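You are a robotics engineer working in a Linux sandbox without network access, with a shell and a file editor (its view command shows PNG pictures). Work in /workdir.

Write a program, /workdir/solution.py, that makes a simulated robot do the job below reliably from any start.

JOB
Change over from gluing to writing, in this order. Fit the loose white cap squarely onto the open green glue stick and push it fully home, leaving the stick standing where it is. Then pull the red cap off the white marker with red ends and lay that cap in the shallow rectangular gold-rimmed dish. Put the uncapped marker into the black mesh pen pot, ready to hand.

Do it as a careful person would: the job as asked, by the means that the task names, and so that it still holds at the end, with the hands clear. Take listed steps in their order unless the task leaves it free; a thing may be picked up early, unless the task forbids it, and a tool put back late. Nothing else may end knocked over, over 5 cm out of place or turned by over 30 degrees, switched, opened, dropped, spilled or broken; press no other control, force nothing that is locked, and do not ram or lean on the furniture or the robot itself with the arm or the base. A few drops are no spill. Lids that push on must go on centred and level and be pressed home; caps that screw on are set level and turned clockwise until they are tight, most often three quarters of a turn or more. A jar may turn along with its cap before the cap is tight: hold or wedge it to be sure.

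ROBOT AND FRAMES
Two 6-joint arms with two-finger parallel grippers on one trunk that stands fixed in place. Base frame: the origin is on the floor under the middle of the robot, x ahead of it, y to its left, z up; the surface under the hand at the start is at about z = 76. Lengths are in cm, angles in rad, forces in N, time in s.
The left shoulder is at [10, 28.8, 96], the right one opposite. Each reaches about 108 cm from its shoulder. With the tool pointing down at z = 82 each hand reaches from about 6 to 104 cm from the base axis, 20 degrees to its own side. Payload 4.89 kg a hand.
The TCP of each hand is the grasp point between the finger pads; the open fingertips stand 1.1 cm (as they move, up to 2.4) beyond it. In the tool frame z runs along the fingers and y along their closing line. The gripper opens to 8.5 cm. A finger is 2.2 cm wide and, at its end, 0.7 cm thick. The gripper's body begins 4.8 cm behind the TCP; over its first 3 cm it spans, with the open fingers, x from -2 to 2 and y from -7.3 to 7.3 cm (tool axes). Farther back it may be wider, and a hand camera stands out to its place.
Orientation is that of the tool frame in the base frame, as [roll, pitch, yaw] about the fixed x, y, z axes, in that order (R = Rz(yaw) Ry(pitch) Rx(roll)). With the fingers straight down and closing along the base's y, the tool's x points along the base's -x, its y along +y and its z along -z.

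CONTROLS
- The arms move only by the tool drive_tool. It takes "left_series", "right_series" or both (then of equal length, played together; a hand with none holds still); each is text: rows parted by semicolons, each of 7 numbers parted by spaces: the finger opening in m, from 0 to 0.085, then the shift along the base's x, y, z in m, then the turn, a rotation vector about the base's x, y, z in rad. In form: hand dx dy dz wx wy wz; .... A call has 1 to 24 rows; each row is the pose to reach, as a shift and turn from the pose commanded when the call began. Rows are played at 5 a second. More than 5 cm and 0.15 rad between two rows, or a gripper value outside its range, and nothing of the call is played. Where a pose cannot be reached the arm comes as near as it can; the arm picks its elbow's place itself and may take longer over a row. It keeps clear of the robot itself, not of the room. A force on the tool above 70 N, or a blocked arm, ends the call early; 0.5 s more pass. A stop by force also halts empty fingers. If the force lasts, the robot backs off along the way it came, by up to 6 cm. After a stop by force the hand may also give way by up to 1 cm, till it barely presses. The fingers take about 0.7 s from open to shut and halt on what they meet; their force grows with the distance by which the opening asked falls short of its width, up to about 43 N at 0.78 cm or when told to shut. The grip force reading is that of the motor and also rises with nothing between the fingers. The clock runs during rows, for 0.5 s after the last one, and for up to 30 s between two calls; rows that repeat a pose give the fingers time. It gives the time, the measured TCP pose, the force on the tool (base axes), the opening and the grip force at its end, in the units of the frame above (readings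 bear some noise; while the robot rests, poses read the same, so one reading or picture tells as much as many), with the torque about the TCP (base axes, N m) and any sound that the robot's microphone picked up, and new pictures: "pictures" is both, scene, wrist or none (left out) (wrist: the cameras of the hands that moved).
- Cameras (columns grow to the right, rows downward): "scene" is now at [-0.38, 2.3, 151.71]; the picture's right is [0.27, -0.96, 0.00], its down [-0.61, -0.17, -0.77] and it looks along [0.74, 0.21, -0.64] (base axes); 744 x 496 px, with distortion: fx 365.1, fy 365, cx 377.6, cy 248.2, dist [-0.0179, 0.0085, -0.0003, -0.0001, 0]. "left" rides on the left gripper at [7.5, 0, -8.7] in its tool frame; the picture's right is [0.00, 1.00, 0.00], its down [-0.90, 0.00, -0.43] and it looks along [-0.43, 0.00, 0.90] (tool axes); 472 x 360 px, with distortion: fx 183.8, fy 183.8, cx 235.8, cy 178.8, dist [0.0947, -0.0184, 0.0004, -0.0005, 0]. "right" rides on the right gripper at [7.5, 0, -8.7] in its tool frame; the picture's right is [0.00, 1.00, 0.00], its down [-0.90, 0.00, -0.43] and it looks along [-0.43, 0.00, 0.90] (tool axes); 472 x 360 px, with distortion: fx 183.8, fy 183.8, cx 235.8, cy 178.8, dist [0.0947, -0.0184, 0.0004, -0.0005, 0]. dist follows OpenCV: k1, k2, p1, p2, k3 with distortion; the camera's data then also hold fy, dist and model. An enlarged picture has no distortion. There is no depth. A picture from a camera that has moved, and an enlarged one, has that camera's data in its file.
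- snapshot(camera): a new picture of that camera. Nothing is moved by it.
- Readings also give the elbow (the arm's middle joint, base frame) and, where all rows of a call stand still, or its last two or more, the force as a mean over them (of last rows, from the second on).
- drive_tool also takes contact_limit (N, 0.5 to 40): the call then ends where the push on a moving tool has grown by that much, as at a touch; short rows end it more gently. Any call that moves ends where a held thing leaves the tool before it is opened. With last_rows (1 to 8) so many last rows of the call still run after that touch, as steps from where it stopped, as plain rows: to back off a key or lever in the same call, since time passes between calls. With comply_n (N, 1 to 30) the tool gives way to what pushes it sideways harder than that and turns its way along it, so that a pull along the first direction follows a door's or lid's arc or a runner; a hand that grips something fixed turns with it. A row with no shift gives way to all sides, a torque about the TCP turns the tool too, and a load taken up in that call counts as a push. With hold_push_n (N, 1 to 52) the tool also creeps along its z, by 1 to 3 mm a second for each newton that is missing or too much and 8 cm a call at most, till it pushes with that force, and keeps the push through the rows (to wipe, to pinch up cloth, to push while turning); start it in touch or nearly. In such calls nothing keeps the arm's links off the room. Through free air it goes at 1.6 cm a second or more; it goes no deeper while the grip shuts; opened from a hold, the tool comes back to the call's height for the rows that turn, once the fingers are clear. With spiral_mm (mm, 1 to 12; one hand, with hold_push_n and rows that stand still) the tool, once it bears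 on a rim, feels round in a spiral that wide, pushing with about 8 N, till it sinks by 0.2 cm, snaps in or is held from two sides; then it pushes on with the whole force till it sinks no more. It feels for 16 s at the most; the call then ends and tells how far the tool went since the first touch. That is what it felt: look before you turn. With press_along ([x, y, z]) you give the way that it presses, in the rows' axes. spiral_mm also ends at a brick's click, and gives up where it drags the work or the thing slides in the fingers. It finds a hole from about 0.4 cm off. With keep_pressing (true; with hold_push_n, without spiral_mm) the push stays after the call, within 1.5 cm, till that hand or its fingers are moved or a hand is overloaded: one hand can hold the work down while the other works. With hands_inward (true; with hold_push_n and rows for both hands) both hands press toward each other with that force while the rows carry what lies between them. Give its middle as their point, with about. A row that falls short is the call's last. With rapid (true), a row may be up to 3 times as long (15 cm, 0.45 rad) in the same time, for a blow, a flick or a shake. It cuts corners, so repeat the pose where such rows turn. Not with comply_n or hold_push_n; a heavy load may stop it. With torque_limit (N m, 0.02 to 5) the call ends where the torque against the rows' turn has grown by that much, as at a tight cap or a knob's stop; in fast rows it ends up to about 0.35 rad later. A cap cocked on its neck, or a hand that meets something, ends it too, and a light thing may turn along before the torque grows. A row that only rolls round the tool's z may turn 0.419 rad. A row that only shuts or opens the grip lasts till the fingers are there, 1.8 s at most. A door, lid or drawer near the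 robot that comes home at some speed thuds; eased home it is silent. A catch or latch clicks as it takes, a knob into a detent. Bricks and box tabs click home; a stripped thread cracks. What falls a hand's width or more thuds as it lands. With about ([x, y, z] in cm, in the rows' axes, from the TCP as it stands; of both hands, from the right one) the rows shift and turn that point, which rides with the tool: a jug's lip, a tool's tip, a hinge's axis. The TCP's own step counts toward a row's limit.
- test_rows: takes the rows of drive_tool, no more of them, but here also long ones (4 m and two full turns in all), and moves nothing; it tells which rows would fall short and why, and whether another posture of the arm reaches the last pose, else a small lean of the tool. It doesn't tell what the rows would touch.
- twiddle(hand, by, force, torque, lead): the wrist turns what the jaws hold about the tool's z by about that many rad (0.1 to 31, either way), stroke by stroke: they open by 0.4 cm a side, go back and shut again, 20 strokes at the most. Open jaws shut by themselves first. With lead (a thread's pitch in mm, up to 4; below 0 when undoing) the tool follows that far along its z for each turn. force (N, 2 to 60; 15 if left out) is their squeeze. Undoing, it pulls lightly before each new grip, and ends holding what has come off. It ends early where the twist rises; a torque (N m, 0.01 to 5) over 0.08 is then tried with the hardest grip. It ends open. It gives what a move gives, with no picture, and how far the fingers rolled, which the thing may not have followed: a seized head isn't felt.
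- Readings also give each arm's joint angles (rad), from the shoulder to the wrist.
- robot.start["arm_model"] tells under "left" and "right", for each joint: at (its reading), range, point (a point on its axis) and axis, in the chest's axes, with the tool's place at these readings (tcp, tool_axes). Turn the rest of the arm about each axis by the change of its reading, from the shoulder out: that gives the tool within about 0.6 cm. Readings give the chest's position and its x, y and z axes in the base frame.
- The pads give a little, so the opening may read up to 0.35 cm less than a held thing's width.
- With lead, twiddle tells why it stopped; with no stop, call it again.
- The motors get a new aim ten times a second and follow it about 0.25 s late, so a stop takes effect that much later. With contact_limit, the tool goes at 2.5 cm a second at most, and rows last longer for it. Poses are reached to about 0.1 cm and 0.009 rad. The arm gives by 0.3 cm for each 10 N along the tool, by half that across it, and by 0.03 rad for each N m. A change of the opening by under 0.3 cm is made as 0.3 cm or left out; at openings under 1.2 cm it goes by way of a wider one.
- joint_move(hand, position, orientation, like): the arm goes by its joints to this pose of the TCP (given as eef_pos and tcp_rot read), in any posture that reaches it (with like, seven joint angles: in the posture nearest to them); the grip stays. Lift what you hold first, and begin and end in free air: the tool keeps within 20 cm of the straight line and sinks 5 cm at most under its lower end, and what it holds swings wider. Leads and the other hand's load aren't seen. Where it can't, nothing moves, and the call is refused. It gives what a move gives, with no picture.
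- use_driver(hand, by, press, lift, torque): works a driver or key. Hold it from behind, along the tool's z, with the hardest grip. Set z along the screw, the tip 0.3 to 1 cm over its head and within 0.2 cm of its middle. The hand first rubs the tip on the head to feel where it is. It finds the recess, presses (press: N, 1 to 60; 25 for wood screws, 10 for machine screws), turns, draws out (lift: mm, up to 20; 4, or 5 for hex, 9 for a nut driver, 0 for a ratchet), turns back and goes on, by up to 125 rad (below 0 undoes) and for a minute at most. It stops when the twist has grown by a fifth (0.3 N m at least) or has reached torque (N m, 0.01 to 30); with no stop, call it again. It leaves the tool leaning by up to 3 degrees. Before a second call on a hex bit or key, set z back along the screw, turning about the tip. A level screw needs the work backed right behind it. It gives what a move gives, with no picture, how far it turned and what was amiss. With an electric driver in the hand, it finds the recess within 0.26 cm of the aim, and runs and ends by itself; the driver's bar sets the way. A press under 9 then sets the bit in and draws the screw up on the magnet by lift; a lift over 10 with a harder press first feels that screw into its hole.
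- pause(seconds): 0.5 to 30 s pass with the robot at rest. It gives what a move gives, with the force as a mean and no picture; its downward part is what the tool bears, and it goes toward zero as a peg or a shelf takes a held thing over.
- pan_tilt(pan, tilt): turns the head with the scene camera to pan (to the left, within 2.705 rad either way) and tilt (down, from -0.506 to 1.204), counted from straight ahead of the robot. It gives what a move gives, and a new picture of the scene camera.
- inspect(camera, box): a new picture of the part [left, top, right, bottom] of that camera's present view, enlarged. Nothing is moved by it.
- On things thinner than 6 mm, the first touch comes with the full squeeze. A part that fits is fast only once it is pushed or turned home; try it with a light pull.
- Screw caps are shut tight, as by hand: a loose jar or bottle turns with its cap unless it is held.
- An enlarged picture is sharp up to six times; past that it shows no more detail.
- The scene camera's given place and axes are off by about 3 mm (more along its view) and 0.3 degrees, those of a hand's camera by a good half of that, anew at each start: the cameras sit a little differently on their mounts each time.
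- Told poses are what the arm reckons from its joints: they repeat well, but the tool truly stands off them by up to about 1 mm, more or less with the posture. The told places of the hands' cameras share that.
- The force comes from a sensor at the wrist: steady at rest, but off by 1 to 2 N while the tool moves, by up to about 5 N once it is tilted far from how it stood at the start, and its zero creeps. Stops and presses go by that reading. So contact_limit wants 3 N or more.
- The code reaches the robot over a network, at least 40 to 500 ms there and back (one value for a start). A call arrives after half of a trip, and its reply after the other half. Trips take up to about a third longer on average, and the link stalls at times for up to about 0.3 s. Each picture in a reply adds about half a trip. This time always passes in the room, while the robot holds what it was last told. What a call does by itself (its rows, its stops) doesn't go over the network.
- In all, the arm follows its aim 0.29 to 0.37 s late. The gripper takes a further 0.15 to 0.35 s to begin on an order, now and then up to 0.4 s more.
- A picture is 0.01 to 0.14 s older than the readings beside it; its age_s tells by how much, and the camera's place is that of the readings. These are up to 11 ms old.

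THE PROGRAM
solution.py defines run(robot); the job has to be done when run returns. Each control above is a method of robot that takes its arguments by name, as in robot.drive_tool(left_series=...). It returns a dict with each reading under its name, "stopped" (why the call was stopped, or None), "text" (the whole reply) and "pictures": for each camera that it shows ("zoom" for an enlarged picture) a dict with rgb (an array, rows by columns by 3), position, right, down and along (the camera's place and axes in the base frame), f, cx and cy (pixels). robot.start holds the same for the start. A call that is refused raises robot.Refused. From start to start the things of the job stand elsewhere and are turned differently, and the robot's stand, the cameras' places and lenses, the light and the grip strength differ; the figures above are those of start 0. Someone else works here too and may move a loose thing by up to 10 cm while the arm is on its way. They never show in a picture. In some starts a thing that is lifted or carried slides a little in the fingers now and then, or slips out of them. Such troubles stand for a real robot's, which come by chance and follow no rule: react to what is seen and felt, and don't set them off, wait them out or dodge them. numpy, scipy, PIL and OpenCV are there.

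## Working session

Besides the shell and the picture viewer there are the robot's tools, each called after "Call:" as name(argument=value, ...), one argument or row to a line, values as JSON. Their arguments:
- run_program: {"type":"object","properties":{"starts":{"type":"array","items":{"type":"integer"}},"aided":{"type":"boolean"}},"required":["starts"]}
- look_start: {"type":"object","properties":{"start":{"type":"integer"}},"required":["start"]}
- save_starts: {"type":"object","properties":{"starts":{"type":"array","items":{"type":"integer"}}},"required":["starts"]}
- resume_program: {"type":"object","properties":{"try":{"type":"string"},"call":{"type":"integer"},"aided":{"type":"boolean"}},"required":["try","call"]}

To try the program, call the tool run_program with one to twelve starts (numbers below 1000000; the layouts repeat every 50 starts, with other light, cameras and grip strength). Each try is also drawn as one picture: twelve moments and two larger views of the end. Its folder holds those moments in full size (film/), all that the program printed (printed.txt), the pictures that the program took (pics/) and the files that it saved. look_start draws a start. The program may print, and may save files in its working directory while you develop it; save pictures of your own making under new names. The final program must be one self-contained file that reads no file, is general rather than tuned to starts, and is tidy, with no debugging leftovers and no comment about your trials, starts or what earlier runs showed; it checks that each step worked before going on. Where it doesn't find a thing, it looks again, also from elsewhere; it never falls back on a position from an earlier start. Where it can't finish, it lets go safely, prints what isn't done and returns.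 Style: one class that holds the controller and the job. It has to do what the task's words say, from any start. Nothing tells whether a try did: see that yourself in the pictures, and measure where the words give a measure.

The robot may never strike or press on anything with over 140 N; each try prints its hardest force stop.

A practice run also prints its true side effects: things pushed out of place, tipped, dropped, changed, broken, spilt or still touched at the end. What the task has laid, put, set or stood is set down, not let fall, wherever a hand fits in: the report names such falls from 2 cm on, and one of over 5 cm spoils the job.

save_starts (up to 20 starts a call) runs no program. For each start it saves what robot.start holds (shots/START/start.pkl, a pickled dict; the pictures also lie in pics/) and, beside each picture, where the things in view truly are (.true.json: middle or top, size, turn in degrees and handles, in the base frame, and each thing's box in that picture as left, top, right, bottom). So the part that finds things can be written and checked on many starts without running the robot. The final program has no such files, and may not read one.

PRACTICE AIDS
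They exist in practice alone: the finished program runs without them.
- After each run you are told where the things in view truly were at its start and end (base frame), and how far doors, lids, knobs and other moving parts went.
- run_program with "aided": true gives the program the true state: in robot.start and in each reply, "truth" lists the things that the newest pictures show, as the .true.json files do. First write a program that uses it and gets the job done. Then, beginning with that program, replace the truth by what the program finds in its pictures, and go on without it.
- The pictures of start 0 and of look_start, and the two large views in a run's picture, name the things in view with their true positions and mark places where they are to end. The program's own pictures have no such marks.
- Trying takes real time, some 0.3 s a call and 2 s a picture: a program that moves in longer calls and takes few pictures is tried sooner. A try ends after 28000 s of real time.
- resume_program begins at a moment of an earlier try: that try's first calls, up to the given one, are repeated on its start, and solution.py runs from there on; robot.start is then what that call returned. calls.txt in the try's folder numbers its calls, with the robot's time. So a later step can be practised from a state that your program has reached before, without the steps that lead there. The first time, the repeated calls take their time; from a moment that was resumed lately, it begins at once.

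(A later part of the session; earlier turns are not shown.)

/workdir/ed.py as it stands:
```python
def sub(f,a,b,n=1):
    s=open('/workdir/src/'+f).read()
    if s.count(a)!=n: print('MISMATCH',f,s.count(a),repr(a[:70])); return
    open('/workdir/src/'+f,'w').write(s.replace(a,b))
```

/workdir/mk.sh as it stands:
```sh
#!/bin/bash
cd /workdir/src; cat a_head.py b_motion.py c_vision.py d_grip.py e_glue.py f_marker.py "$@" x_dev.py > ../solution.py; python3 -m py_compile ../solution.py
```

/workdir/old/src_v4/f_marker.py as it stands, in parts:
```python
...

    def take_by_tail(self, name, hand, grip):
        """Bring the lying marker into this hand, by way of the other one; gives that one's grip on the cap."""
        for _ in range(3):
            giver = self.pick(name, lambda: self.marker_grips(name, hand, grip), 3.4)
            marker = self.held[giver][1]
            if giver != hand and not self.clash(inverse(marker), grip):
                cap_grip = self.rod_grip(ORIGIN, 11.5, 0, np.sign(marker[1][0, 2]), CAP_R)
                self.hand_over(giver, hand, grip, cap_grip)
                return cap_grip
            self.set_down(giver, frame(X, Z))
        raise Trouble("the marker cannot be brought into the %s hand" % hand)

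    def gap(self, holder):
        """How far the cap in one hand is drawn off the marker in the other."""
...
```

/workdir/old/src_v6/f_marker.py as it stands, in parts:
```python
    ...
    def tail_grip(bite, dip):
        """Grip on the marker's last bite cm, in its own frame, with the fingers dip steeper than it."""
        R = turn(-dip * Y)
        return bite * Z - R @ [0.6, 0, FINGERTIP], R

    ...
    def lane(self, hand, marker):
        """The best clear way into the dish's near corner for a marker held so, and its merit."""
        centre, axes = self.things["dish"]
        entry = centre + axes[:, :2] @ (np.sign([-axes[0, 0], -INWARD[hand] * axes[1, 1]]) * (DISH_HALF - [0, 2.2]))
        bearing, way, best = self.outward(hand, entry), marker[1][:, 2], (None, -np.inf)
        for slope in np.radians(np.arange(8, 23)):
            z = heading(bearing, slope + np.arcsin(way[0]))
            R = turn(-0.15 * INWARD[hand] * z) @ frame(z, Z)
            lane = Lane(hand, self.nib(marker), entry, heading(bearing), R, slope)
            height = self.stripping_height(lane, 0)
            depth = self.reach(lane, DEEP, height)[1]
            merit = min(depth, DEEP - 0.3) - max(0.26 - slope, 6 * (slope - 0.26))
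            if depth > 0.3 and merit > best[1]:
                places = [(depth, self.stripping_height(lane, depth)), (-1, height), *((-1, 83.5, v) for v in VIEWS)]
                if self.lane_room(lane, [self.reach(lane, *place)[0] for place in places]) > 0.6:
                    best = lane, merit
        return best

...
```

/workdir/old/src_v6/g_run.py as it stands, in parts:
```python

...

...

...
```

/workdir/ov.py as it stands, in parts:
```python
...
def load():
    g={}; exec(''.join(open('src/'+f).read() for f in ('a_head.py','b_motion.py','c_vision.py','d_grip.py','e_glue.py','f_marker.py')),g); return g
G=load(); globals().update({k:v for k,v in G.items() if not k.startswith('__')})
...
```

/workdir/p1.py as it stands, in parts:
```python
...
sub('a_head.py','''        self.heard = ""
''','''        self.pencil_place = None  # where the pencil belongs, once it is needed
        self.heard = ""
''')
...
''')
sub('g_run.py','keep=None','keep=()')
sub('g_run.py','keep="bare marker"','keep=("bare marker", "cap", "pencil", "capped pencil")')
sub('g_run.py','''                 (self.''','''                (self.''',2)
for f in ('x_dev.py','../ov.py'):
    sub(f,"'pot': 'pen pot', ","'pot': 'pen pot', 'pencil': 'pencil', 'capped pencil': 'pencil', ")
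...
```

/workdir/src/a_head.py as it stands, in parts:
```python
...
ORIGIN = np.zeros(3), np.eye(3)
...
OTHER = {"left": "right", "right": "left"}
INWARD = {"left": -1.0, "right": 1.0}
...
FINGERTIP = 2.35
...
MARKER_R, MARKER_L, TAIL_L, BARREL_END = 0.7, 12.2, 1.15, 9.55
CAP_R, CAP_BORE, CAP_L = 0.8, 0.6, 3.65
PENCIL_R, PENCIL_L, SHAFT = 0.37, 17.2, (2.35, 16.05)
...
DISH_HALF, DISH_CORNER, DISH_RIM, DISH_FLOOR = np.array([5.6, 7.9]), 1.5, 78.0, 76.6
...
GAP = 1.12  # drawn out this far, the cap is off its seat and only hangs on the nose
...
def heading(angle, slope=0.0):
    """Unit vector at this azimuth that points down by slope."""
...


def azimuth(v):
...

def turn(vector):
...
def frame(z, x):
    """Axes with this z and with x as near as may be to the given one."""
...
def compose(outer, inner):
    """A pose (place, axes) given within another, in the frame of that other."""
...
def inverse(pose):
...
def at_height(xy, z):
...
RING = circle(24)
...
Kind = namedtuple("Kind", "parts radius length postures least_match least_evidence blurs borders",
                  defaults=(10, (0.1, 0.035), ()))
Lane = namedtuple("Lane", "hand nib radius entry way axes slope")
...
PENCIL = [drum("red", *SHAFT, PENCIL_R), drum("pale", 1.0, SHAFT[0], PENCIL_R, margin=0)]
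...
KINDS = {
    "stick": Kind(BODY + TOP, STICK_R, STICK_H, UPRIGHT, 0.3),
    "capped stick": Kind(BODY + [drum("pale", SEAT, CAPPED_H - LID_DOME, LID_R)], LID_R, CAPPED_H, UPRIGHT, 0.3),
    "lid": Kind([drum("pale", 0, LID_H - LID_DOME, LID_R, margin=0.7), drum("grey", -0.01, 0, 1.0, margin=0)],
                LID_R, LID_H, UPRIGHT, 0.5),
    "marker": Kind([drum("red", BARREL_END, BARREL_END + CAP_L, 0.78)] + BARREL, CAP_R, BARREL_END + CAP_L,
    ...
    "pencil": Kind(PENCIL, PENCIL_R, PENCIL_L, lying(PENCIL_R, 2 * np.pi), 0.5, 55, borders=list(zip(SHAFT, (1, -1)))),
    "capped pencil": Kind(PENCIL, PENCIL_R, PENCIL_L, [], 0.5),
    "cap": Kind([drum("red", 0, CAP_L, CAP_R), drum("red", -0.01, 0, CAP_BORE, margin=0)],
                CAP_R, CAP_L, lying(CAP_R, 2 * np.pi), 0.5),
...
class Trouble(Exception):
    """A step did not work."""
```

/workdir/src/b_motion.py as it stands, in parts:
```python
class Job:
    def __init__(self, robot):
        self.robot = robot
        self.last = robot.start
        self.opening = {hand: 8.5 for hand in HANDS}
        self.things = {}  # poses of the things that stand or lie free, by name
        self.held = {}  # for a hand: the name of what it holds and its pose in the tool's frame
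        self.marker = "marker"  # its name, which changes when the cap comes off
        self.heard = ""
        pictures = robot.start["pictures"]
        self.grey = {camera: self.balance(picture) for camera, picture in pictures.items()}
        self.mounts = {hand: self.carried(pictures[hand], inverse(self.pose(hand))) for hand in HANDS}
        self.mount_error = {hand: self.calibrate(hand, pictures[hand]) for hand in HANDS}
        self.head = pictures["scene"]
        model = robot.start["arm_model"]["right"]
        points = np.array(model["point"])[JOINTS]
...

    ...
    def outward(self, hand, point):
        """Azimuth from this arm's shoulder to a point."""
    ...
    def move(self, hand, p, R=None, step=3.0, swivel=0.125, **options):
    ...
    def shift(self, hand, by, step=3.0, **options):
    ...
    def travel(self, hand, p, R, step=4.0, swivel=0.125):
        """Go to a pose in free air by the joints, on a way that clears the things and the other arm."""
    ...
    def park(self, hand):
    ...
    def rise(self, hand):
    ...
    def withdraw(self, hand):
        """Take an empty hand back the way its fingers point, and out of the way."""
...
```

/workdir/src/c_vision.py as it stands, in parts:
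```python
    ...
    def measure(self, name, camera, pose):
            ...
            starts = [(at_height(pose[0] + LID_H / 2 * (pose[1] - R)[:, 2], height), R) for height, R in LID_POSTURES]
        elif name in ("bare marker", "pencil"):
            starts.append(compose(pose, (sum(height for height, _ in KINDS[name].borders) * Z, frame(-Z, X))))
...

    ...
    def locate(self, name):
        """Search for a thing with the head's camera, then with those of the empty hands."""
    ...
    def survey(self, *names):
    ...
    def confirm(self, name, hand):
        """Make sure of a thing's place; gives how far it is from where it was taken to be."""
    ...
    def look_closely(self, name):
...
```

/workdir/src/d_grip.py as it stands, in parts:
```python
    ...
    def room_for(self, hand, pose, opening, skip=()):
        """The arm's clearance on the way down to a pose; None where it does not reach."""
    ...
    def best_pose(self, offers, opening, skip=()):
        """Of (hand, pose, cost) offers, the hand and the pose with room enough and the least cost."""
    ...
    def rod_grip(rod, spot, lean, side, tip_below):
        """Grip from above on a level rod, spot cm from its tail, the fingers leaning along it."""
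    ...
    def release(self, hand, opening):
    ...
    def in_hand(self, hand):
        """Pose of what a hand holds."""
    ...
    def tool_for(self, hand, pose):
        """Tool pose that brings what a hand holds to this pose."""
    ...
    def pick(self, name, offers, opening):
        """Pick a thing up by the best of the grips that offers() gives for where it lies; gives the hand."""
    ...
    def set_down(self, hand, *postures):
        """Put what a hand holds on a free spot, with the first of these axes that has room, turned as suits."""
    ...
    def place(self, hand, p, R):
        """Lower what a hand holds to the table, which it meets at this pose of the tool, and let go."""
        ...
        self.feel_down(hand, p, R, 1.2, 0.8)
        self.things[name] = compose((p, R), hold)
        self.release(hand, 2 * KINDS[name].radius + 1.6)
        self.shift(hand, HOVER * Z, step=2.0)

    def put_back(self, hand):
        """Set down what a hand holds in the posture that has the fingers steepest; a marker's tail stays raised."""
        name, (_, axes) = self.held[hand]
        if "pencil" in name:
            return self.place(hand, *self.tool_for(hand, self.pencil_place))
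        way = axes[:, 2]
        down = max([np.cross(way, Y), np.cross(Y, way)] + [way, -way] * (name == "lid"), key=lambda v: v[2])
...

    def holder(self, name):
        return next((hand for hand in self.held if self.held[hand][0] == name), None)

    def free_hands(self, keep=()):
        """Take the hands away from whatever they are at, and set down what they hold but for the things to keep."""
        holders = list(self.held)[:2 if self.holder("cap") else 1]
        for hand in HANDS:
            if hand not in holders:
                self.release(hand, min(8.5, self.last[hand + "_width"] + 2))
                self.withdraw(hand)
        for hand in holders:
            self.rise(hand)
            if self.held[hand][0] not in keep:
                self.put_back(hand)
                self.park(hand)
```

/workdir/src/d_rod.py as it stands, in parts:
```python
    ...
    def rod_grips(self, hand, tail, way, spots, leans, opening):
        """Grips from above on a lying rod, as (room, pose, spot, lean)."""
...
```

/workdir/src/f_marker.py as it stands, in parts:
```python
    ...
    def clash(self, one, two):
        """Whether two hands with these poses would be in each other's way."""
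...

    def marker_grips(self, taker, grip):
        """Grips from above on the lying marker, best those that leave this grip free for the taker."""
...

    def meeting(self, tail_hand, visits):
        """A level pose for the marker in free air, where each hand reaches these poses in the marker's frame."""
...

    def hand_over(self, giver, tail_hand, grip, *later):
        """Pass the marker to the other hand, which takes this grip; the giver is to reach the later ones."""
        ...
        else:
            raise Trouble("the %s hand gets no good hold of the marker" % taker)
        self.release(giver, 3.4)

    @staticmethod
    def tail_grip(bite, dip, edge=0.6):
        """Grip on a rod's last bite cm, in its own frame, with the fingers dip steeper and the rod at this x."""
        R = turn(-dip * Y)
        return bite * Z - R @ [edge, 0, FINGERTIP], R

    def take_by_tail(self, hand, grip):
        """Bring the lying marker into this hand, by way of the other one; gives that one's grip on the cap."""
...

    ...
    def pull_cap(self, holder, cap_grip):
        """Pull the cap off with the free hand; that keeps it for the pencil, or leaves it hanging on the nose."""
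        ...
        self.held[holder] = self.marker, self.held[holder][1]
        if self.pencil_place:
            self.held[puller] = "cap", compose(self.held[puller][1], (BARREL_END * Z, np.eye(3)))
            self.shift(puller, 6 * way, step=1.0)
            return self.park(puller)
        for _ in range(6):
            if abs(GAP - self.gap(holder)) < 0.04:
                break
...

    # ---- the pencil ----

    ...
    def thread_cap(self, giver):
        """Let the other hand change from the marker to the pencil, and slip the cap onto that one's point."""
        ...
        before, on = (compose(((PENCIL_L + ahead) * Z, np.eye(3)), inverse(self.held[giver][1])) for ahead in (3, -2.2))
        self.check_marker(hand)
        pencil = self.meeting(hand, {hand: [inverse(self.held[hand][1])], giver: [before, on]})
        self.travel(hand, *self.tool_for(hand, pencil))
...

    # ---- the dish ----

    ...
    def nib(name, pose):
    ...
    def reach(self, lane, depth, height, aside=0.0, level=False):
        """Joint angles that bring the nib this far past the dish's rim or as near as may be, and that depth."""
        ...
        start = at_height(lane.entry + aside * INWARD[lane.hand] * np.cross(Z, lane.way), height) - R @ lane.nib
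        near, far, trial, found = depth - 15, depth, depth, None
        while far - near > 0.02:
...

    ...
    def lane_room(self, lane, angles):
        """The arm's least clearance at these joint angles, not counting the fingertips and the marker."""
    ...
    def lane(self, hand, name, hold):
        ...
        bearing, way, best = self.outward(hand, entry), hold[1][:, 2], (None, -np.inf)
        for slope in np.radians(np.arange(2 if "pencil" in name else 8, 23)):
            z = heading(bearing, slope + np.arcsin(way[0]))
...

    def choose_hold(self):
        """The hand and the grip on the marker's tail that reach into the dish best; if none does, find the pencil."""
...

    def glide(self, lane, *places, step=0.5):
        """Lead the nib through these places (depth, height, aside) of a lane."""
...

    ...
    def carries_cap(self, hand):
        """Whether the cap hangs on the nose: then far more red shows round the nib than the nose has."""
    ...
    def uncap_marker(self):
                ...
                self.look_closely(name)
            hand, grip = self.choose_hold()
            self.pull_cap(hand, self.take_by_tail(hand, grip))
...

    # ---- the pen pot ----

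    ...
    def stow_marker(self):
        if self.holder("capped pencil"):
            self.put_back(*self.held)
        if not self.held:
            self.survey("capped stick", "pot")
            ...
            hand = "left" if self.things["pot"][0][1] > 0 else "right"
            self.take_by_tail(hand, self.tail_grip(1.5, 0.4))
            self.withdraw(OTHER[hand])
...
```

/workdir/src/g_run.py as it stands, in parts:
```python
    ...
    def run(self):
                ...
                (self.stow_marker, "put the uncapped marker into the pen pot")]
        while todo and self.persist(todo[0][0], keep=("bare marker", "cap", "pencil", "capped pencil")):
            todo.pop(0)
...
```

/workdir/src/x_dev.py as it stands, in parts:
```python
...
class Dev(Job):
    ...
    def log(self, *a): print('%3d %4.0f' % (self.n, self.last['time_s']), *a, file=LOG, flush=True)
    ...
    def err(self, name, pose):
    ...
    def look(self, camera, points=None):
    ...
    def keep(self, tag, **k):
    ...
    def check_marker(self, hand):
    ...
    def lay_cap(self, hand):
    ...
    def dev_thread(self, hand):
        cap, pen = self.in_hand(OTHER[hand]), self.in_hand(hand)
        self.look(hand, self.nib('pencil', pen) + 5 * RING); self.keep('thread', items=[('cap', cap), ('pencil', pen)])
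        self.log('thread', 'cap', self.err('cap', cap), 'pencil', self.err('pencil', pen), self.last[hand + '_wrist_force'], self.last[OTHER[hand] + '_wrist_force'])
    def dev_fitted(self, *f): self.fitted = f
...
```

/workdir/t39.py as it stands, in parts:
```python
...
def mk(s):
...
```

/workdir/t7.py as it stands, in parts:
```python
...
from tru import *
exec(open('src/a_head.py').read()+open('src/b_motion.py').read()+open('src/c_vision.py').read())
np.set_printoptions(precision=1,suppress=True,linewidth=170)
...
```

```bash
cd /workdir && python3 - <<'E'
from ed import sub
sub('a_head.py','''        self.heard = ""''','''        self.pencil_place = None  # where the pencil belongs, once it is needed
        self.heard = ""''')
E
grep -n "heard" src/a_head.py; cat > t44.py <<'E'
from t39 import *
for s in (11,26):
    j,T=mk(s); d=T['gold-rimmed dish']; yaw=np.radians((d['yaw']+45)%90-45)
    j.things={'dish':(at_height(d['centre'],78),turn(yaw*Z)),'pot':(at_height(T['pen pot']['centre'],76),np.eye(3)),'capped stick':(at_height(T['glue stick']['centre'],76),np.eye(3))}
    j.things['pencil']=np.array([99.4,-18.7,76.37]),frame(heading(-0.035),Z)
    hand='right'; centre, axes = j.things["dish"]
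    entry = centre + axes[:, :2] @ (np.sign([-axes[0, 0], -INWARD[hand] * axes[1, 1]]) * (DISH_HALF - [0, 2.2])); b=j.outward(hand,entry)
    for dip in (0.55,0.65,0.75,0.85,0.95):
        grip=j.tail_grip(1.0,dip,-0.78); m=inverse(grip); way=m[1][:,2]; out=[]
        for slope in np.radians([-4,-1,2,5,8]):
            z=heading(b,slope+np.arcsin(way[0])); R=turn(-0.15*INWARD[hand]*z)@frame(z,Z)
            lane=Lane(hand,j.nib('pencil',m),0.37,entry,heading(b),R,slope); q,dep=j.reach(lane,6,78.55)
            out.append('%.1f/%.1f'%(dep,j.lane_room(lane,[q,j.reach(lane,-1,78.55)[0]])))
        rooms=[]
        for roll in (-0.3,-0.15,0,0.15,0.3):
            pose=compose(j.things['pencil'],compose((np.zeros(3),turn(roll*Z)),grip)); r=j.room_for(hand,pose,2.4,['pencil']); rooms.append(None if r is None else round(float(r),1))
        print(s,dip,out,rooms)
E
python3 t44.py
```

```text
MISMATCH a_head.py 0 '        self.heard = ""'
11 0.55 ['2.4/-7.7', '2.5/-6.9', '2.5/-4.6', '2.2/-2.3', '1.8/-0.1'] [-3.2, None, None, -1.1, -2.6]
11 0.65 ['2.2/-6.4', '2.2/-4.2', '1.9/-1.9', '1.4/0.3', '0.8/2.5'] [None, None, None, -0.9, -1.6]
11 0.75 ['1.7/-3.7', '1.4/-1.5', '0.9/0.7', '0.3/2.8', '-0.5/4.9'] [None, None, -1.7, -1.4, -1.4]
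11 0.85 ['0.8/-1.1', '0.3/1.0', '-0.3/3.2', '-1.2/4.5', '-2.2/5.4'] [None, None, -0.5, -0.4, -1.0]
11 0.95 ['-0.4/1.4', '-1.1/2.8', '-1.9/3.7', '-3.0/4.7', '-4.1/5.7'] [None, None, 1.3, 1.5, 0.6]
26 0.55 ['0.7/-3.0', '0.9/-0.8', '0.8/0.2', '0.6/1.3', '0.2/2.6'] [-0.9, None, None, -0.5, -1.1]
26 0.65 ['0.6/-0.5', '0.5/0.5', '0.3/1.7', '-0.2/2.9', '-0.8/4.2'] [None, None, None, 1.6, 1.1]
26 0.75 ['0.1/0.7', '-0.2/1.9', '-0.7/3.1', '-1.3/4.2', '-2.1/5.2'] [None, None, 2.3, 1.9, 1.4]
26 0.85 ['-0.8/1.4', '-1.3/2.5', '-2.0/3.5', '-2.8/4.5', '-3.8/5.4'] [None, None, 2.6, 2.2, 1.8]
26 0.95 ['-2.0/1.8', '-2.7/2.8', '-3.6/3.7', '-4.6/4.7', '-5.7/5.7'] [None, None, 2.9, 2.5, 2.0]
```

```bash
cd /workdir && cat > p2.py <<'E'
from ed import sub
def cut(f,start,end,new):
    s=open('src/'+f).read(); a=s.index(start); b=s.index(end,a) if end else len(s); open('src/'+f,'w').write(s[:a]+new+s[b:])
F='f_marker.py'
sub('a_head.py','''    "capped pencil": Kind(PENCIL, PENCIL_R, PENCIL_L, [], 0.5),
''','')
sub('b_motion.py' if 'self.heard = ""' in open('src/b_motion.py').read() else 'a_head.py','XXXX','',0)
cut('d_grip.py','''        self.things[name] = compose((p, R), hold)''','''        self.release(hand, 2 *''','''        foot, axes = compose((p, R), hold)
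        if name != "lid":
            foot, axes = at_height(foot, KINDS[name].postures[0][0]), frame(heading(azimuth(axes[:, 2])), Z)
        self.things[name] = foot, axes
''')
sub('d_grip.py','''        if "pencil" in name:
            return self.place(hand, *self.tool_for(hand, self.pencil_place))
''','')
cut('d_grip.py','    def holder',None,'''    def free_hands(self, keep=()):
        """Take the hands away from whatever they are at, and set down what they hold but for the things to keep."""
        holders = list(self.held)[:2 if any(name == "cap" for name, _ in self.held.values()) else 1]
        for hand in HANDS:
            if hand not in holders:
                self.release(hand, min(8.5, self.last[hand + "_width"] + 2))
                self.withdraw(hand)
        for hand in holders:
            self.park(OTHER[hand])
            self.rise(hand)
            if self.held[hand][0] not in keep:
                self.put_back(hand)
                self.park(hand)

''')
cut(F,'    def marker_grips','    def meeting','''    def rod_grips(self, name, rod):
        """Grips from above on a lying marker or pencil at this pose, and their costs."""
        spots, radius = np.arange(5, 8.6 if name == "bare marker" else 12.1, 0.5), min(KINDS[name].radius, MARKER_R)
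        for spot, lean, side in itertools.product(spots, (0, -0.35, -0.7, 0.35, 0.7), (1, -1)):
            cost = 0.08 * abs(spot - KINDS[name].length / 2) + max(-lean, 4 * lean) + 0.5 * (side < 0)
            yield self.rod_grip(rod, spot, lean, side, radius - 0.1), cost

    def giving_grips(self, name, taker, grip):
        """Offers to pick up a rod, best those that leave this grip free for the taker."""
        for pose, cost in self.rod_grips(name, self.things[name]):
            yield OTHER[taker], pose, cost + 6 * self.clash(pose, compose(self.things[name], grip))
            yield taker, pose, cost + 6

''')
sub(F,'''dip, edge=0.6):
        """Grip on a rod's last bite cm, in its own frame, with the fingers dip steeper and the rod at this x."""''','''dip):
        """Grip on a rod's last bite cm, in its own frame, with the fingers dip steeper than it."""''')
sub(F,'[edge, 0, FINGERTIP]','[0.6, 0, FINGERTIP]')
cut(F,'    def take_by_tail','    def gap','''    def take_by_tail(self, name, hand, grip):
        """Bring a lying rod into this hand, by way of the other one; gives that one's grip on a marker's cap."""
        for _ in range(3):
            giver = self.pick(name, lambda: self.giving_grips(name, hand, grip), 3.4)
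            rod = self.held[giver][1]
            if giver != hand and not self.clash(inverse(rod), grip):
                cap_grip = self.rod_grip(ORIGIN, 11.5, 0, np.sign(rod[1][0, 2]), CAP_R)
                self.hand_over(giver, hand, grip, cap_grip)
                return cap_grip
            self.set_down(giver, frame(X, Z))
        raise Trouble("the %s cannot be brought into the %s hand" % (name, hand))

''')
sub(F,'''        if self.pencil_place:
            self.held[puller] = "cap", compose(self.held[puller][1], (BARREL_END * Z, np.eye(3)))
            self.shift(puller, 6 * way, step=1.0)
            return self.park(puller)
''','''        if self.pencil_place:
            self.held[puller] = "cap", compose(self.held[puller][1], (BARREL_END * Z, np.eye(3)))
            self.cap_loose = True
            self.shift(puller, 6 * way, step=1.0)
            return
''')
cut(F,'    # ---- the pencil ----','    # ---- the dish ----','''    def thread_cap(self):
        """Take the carrier and the loose cap from the table, and slip the cap onto the carrier's point."""
        name, hand, grip = self.carrier
        giver, self.cap_loose = OTHER[hand], True
        self.free_hands()
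        self.survey("capped stick", "pot", "dish", *sorted({"bare marker", name}), "cap")
        self.take_by_tail(name, hand, grip)
        self.withdraw(giver)
        self.pick("cap", lambda: [(giver, self.rod_grip(self.things["cap"], 2.0, 0, side, CAP_R - 0.1), -side)
                                  for side in (1, -1)], 3.6)
        mouth = PENCIL_L - 2.2 if name == "pencil" else BARREL_END + GAP
        before, on = (compose((at * Z, np.eye(3)), inverse(self.held[giver][1])) for at in (mouth + 5, mouth))
        rod = self.meeting(hand, {hand: [inverse(self.held[hand][1])], giver: [before, on]})
        self.park(giver)
        self.travel(hand, *self.tool_for(hand, rod))
        self.check_marker(hand)
        self.travel(giver, *compose(self.in_hand(hand), before))
        self.dev_thread(hand)
        if self.move(giver, *compose(self.in_hand(hand), on), step=0.4, contact_limit=5, may_stop=True)["stopped"]:
            self.move(giver, *compose(self.in_hand(hand), before))
            self.held[giver] = "cap", compose(self.held[giver][1], (CAP_L * Z, frame(-Z, X)))
            raise Trouble("the cap does not go onto the %s with that end" % name)
        self.dev_thread(hand)
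        self.cap_loose = False
        self.release(giver, 3.6)
        self.withdraw(giver)

    def return_pencil(self):
        def offers():
            for (pose, cost), (home, _) in zip(*(self.rod_grips("pencil", rod) for rod in places())):
                yield from ((hand, pose, cost) for hand in HANDS if (self.room_for(hand, home, 3.4, ["pencil"]) or 0) > 0.3)

        self.free_hands()
        self.survey("capped stick", "pot", "bare marker", "pencil")
        hand = self.pick("pencil", offers, 3.4)
        self.check_marker(hand)
        self.place(hand, *self.tool_for(hand, self.pencil_place))
        if self.confirm("pencil", hand) > 3:
            raise Trouble("the pencil is not back in its place")
        self.pencil_place = None

'''.replace('in places()','in (self.things["pencil"], self.pencil_place)'))
sub(F,'np.arange(2 if "pencil" in name else 8, 23)','np.arange(8, 23)')
sub(F,'depth - 15, depth','depth - 25, depth')
cut(F,'    def choose_hold','    def glide','''    def choose_carrier(self):
        """The rod, the hand and the grip on the rod's tail that bring the cap into the dish; the marker if it will do."""
        for name in ("bare marker", "pencil"):
            offers = [(self.lane(hand, name, inverse(self.tail_grip(bite, dip)))[1] + 0.2 * (bite - dip), hand, bite, dip)
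                      for hand in HANDS for bite in (0.6, 1.2, 1.8) for dip in (0.35, 0.45, 0.55)]
            merit, hand, bite, dip = max(offers)
            self.log('hold', max(offers))
            if np.isfinite(merit):
                return name, hand, self.tail_grip(bite, dip)
        raise Trouble("the dish is out of reach")

''')
sub(F,'''            self.check_marker(hand)
            if not self.carries_cap(hand):''','''            if not self.pencil_place:
                self.check_marker(hand)
            if not self.carries_cap(hand):''')
cut(F,'''            hand, grip = self.choose_hold()''','''    # ---- the pen pot''','''            name, hand, grip = self.carrier = self.choose_carrier()
            self.pencil_place = None
            if name == "pencil":
                self.locate(name)
                self.look_closely(name)
                self.pencil_place = self.things[name]
            self.pull_cap(hand, self.take_by_tail("marker", hand, grip))
        if self.cap_loose or not self.held:
            self.thread_cap()
        self.lay_cap(*self.held)

''')
sub(F,'''        if self.holder("capped pencil"):
            self.put_back(*self.held)
''','''        if self.pencil_place:
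            self.return_pencil()
''')
sub(F,'self.take_by_tail(hand, self.tail_grip(1.5, 0.4))','self.take_by_tail(self.marker, hand, self.tail_grip(1.5, 0.4))')
sub(F,'no good hold of the marker" % taker','no good hold of the %s" % (taker, name)')
sub('g_run.py','"bare marker", "cap", "pencil", "capped pencil"','"bare marker", "pencil"')
sub('x_dev.py',"self.look(hand, self.nib('pencil', pen) + 5 * RING); self.keep('thread', items=[('cap', cap), ('pencil', pen)])","name = self.held[hand][0]; self.look(hand, self.nib(name, pen) + 5 * RING); self.keep('thread', items=[('cap', cap), (name, pen)])")
sub('x_dev.py',"self.err('pencil', pen)","self.err(name, pen)")
E
python3 p2.py; grep -n 'self.heard = ""' src/a_head.py src/b_motion.py; tail -c 300 src/a_head.py
```

```text
src/b_motion.py:9:        self.heard = ""
    "pot": Kind([drum("dark", 0, POT_H, POT_R, margin=2.5)], POT_R, POT_H, UPRIGHT, -0.1, 55, (0.4, 0.2)),
    "dish": Kind([Part("grey", dish_rim(-0.2), dish_rim(1.0), (), ())], 0.0, 0.0, [(DISH_RIM, np.eye(3))], 0.4, 55, (0.25, 0.1)),
}


class Trouble(Exception):
    """A step did not work."""
```

```bash
cd /workdir && python3 - <<'E'
from ed import sub
sub('b_motion.py','''comes off
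        self.heard = ""
''','''comes off
        self.carrier = None  # the rod, hand and grip that bring the red cap to the dish
        self.cap_loose = False  # whether that cap is off the marker and not yet on its carrier
        self.pencil_place = None  # where the pencil belongs, while it is borrowed
        self.heard = ""
''')
E
./mk.sh g_run.py; cat > t43.py <<'E'
from t39 import *
for s in (11,26,33,14,21,1,6,13,17,19,22,28,30,34,37):
    j,T=mk(s); d=T['gold-rimmed dish']; yaw=np.radians((d['yaw']+45)%90-45); far=np.array([130.4,*d['centre'][1:2],DISH_RIM])
    j.things={'dish':(far,turn(yaw*Z)),'pot':(at_height(T['pen pot']['centre'],76),np.eye(3)),'capped stick':(at_height(T['glue stick']['centre'],76),np.eye(3))}
    y=-19 if s in(11,26) else d['centre'][1]-19.7
    j.things['pencil']=np.array([99.4,y+0.3,76.37]),frame(heading(-0.035),Z)
    L=[]; j.log=lambda *a: L.append(a[1]); t=time.time()
    try:
        name,hand,grip=j.choose_carrier(); h,(p,R)=j.best_pose(j.giving_grips('pencil',hand,grip),3.4,['pencil'])
        print(s,far[:2],j.things['pot'][0][:2],'%.1fs'%(time.time()-t),name,L[-1],h,p,R[:,2],'clash',j.clash((p,R),compose(j.things['pencil'],grip)))
    except Trouble as e: print(s,e,L)
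E
python3 t43.py
```

```text
11 there is no room for a hand [(-inf, 'right', 1.8, 0.55), (np.float64(2.6158833607051033), 'right', 0.6, 0.45)]
26 [130.4   1.9] [ 58.8 -25.2] 0.7s pencil (np.float64(3.018119030219376), 'left', 0.6, 0.35) right [106.01 -18.93  78.61] [ 0.64 -0.02 -0.76] clash True
33 [130.4  -4.3] [ 69.3 -32.1] 0.8s pencil (np.float64(2.6158833607051033), 'right', 0.6, 0.45) right [106.01 -23.93  78.61] [ 0.64 -0.02 -0.76] clash True
14 [130.4   5.7] [ 76.7 -13.2] 0.7s pencil (np.float64(3.336892802759263), 'left', 1.2, 0.35) right [106.01 -13.93  78.61] [ 0.64 -0.02 -0.76] clash True
21 [130.4   5.7] [ 73.7 -43.1] 0.6s pencil (np.float64(3.336892802759263), 'left', 1.2, 0.35) right [106.01 -13.93  78.61] [ 0.64 -0.02 -0.76] clash True
1 [130.4   0.7] [ 71.3 -43.6] 0.7s pencil (np.float64(2.615286998969376), 'left', 0.6, 0.35) right [106.01 -18.93  78.61] [ 0.64 -0.02 -0.76] clash True
6 [130.4  -4.3] [ 60.3 -16.4] 0.7s pencil (np.float64(3.2392036732051035), 'right', 0.6, 0.35) right [106.01 -23.93  78.61] [ 0.64 -0.02 -0.76] clash True
13 [130.4  -4.3] [ 72.2 -34.6] 1.0s pencil (np.float64(2.6280903919551033), 'right', 0.6, 0.45) right [107.01 -23.97  78.61] [ 0.64 -0.02 -0.76] clash True
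17 [130.4   0.7] [67.8 -5.5] 0.9s pencil (np.float64(2.603079967719376), 'left', 0.6, 0.35) right [106.01 -18.93  78.61] [ 0.64 -0.02 -0.76] clash True
19 [130.4   0.7] [ 75.6 -39.8] 0.8s pencil (np.float64(2.603079967719376), 'left', 0.6, 0.35) right [106.01 -18.93  78.61] [ 0.64 -0.02 -0.76] clash True
22 [130.4   0.7] [ 64.3 -12.7] 0.7s pencil (np.float64(2.423506251529206), 'left', 0.6, 0.35) right [106.01 -18.93  78.61] [ 0.64 -0.02 -0.76] clash True
28 there is no room for a hand [(-inf, 'right', 1.8, 0.55), (np.float64(2.2914370430854434), 'right', 0.6, 0.45)]
30 there is no room for a hand [(-inf, 'right', 1.8, 0.55), (np.float64(2.615286998969376), 'left', 0.6, 0.35)]
34 [130.4   0.7] [ 56.8 -30.8] 0.7s pencil (np.float64(2.603079967719376), 'left', 0.6, 0.35) right [106.01 -18.93  78.61] [ 0.64 -0.02 -0.76] clash True
37 [130.4  -4.3] [ 66.7 -14.4] 0.6s pencil (np.float64(3.2392036732051035), 'right', 0.6, 0.35) right [106.01 -23.93  78.61] [ 0.64 -0.02 -0.76] clash True
```

```bash
cd /workdir && cat > t44.py <<'E'
from t39 import *
for s in (11,28,30):
    j,T=mk(s); d=T['gold-rimmed dish']
    j.things={'pot':(at_height(T['pen pot']['centre'],76),np.eye(3))}
    y=-19 if s in(11,26) else d['centre'][1]-19.7
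    rod=np.array([99.4,y+0.3,76.37]),frame(heading(-0.035),Z); print(s,j.things['pot'][0])
    for lean in (0.2,0.35,0.45,0.55,0.7):
      for side in (1,-1):
        print(lean,side,[None if (r:=j.room_for('right',j.rod_grip(rod,spot,lean,side,0.27),3.4)) is None else round(float(r),1) for spot in (2,3,4,5,6,7,8,10,12)])
E
python3 t44.py
```

```text
11 [ 82.4 -26.3  76. ]
0.2 1 [None, None, None, None, None, None, None, None, None]
0.2 -1 [None, None, None, None, None, None, None, None, None]
0.35 1 [3.2, None, None, None, None, None, None, None, None]
0.35 -1 [3.2, None, None, None, None, None, None, None, None]
0.45 1 [3.1, 3.1, 3.1, 3.1, None, None, None, None, None]
0.45 -1 [3.1, 3.1, 3.1, 3.1, None, None, None, None, None]
0.55 1 [2.6, 2.5, 2.5, 2.5, 2.6, 2.7, None, None, None]
0.55 -1 [2.6, 2.5, 2.5, 2.5, 2.6, 2.7, None, None, None]
0.7 1 [-0.2, -0.5, -0.7, -0.8, -0.8, -0.8, -0.8, -0.4, None]
0.7 -1 [-0.2, -0.5, -0.7, -0.8, -0.8, -0.8, -0.8, -0.4, None]
28 [ 77.9 -33.4  76. ]
0.2 1 [None, None, None, None, None, None, None, None, None]
0.2 -1 [None, None, None, None, None, None, None, None, None]
0.35 1 [None, None, None, None, None, None, None, None, None]
0.35 -1 [3.2, 3.2, 3.2, None, None, None, None, None, None]
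0.45 1 [None, None, None, None, None, None, None, None, None]
0.45 -1 [3.1, 3.1, 3.1, 3.1, 3.1, None, None, None, None]
0.55 1 [None, None, None, None, None, None, None, None, None]
0.55 -1 [2.3, 2.3, 2.3, 2.5, 2.7, 2.9, 2.9, None, None]
0.7 1 [None, None, None, None, None, None, None, None, None]
0.7 -1 [-1.1, -1.1, -1.1, -1.1, -1.1, -1.0, -0.7, -0.1, None]
30 [ 82.6 -21.2  76. ]
0.2 1 [None, None, None, None, None, None, None, None, None]
0.2 -1 [None, None, None, None, None, None, None, None, None]
0.35 1 [3.2, None, None, None, None, None, None, None, None]
0.35 -1 [1.1, None, None, None, None, None, None, None, None]
0.45 1 [3.1, 3.1, 3.1, 3.1, None, None, None, None, None]
0.45 -1 [0.3, 1.2, 2.1, 3.1, None, None, None, None, None]
0.55 1 [2.9, 2.9, 2.9, 2.9, 2.9, 2.9, None, None, None]
0.55 -1 [-0.4, 0.5, 1.4, 2.3, 2.9, 2.9, None, None, None]
0.7 1 [0.3, 0.0, -0.1, -0.1, -0.1, -0.1, -0.1, -0.1, None]
0.7 -1 [-1.2, -0.3, -0.1, -0.1, -0.1, -0.1, -0.1, -0.1, None]
```

```bash
cd /workdir && sed -i 's/(0, -0.35, -0.7, 0.35, 0.7)/(0, -0.35, -0.7, 0.35, 0.5, 0.7)/' src/f_marker.py && ./mk.sh g_run.py
```

```text
(no output)
```

Call:
run_program(
  starts=[11,26],
  aided=true,
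)

```text
start 11: the program ran to its end; ended at 278 s after 132 calls; force stops 0; side effects: none; picture: runs/045_start11/film.png
truly, at the start (base frame, cm): glue stick middle [74.7, 22.6, 80.1], turned 98.0 degrees; red marker middle [70.1, 9.1, 76.8], turned 0.0 degrees; gold-rimmed dish middle [130.4, -4.9, 77.1], turned -88.0 degrees; pen pot middle [82.4, -26.3, 80.9], turned 125.0 degrees; glue stick cap middle [72.0, 27.0, 77.3], turned -90.0 degrees; red marker cap middle [70.2, 14.4, 76.8], turned 0.0 degrees
truly, at the end (base frame, cm): glue stick middle [74.8, 22.7, 80.1], turned 97.0 degrees; red marker middle [70.1, 9.1, 76.8], turned 0.0 degrees; gold-rimmed dish middle [130.4, -4.9, 77.1], turned -88.0 degrees; pen pot middle [82.4, -26.3, 80.9], turned 125.0 degrees
truly, parts that move: swing-out ruler turns from 0 (shut) to 90 (open) degrees: 0 at the start, 0 to 0 on the way, 0 at the end; trimmer rail turns from 0 (shut) to 100 (open) degrees: -0 at the start, -0 to -0 on the way, -0 at the end
Trouble: the left hand cannot look at that place
Trouble: the left hand cannot look at that place
Trouble: the left hand cannot look at that place
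Trouble: the left hand cannot look at that place
Trouble: the left hand cannot look at that place
Trouble: the left hand cannot look at that place
Trouble: the left hand cannot look at that place
Trouble: the left hand cannot look at that place
Not done: lay the marker's red cap in the dish; put the uncapped marker into the pen pot

start 26: the program ran to its end; ended at 674 s after 457 calls; force stops 0; side effects: none; picture: runs/045_start26/film.png
truly, at the start (base frame, cm): glue stick middle [66.0, 9.7, 80.1], turned -79.0 degrees; red marker middle [70.1, 9.1, 76.8], turned 0.0 degrees; gold-rimmed dish middle [130.2, 1.9, 77.1], turned 91.0 degrees; pen pot middle [58.8, -25.2, 80.9], turned 169.0 degrees; glue stick cap middle [72.0, 27.0, 77.3], turned -90.0 degrees; red marker cap middle [70.2, 14.4, 76.8], turned 0.0 degrees
truly, at the end (base frame, cm): glue stick middle [66.0, 9.7, 80.1], turned -77.0 degrees; red marker middle [70.1, 9.1, 76.8], turned 0.0 degrees; gold-rimmed dish middle [130.2, 1.9, 77.1], turned 91.0 degrees; pen pot middle [58.8, -25.2, 80.9], turned 169.0 degrees
truly, parts that move: swing-out ruler turns from 0 (shut) to 90 (open) degrees: 0 at the start, 0 to 0 on the way, 0 at the end; trimmer rail turns from 0 (shut) to 100 (open) degrees: -0 at the start, -0 to -0 on the way, -0 at the end; width stop slides from 0 (shut) to 90 (open) mm: 0 at the start, 0 to 0 on the way, 0 at the end
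Trouble: the pencil is not to be seen
Trouble: the pencil is not to be seen
Trouble: the pencil is not to be seen
Trouble: the pencil is not to be seen
Trouble: the pencil is not to be seen
Trouble: the pencil is not to be seen
Trouble: the pencil is not to be seen
Trouble: the pencil is not to be seen
Not done: lay the marker's red cap in the dish; put the uncapped marker into the pen pot
```

```bash
cd /workdir && grep -n -m1 "hold (" runs/045_start11/log.txt | cut -d: -f1 | xargs -I{} tail -n +{} runs/045_start11/log.txt | grep -v "scene q" | cut -c1-170 | head -70
```

```text
(no output)
```

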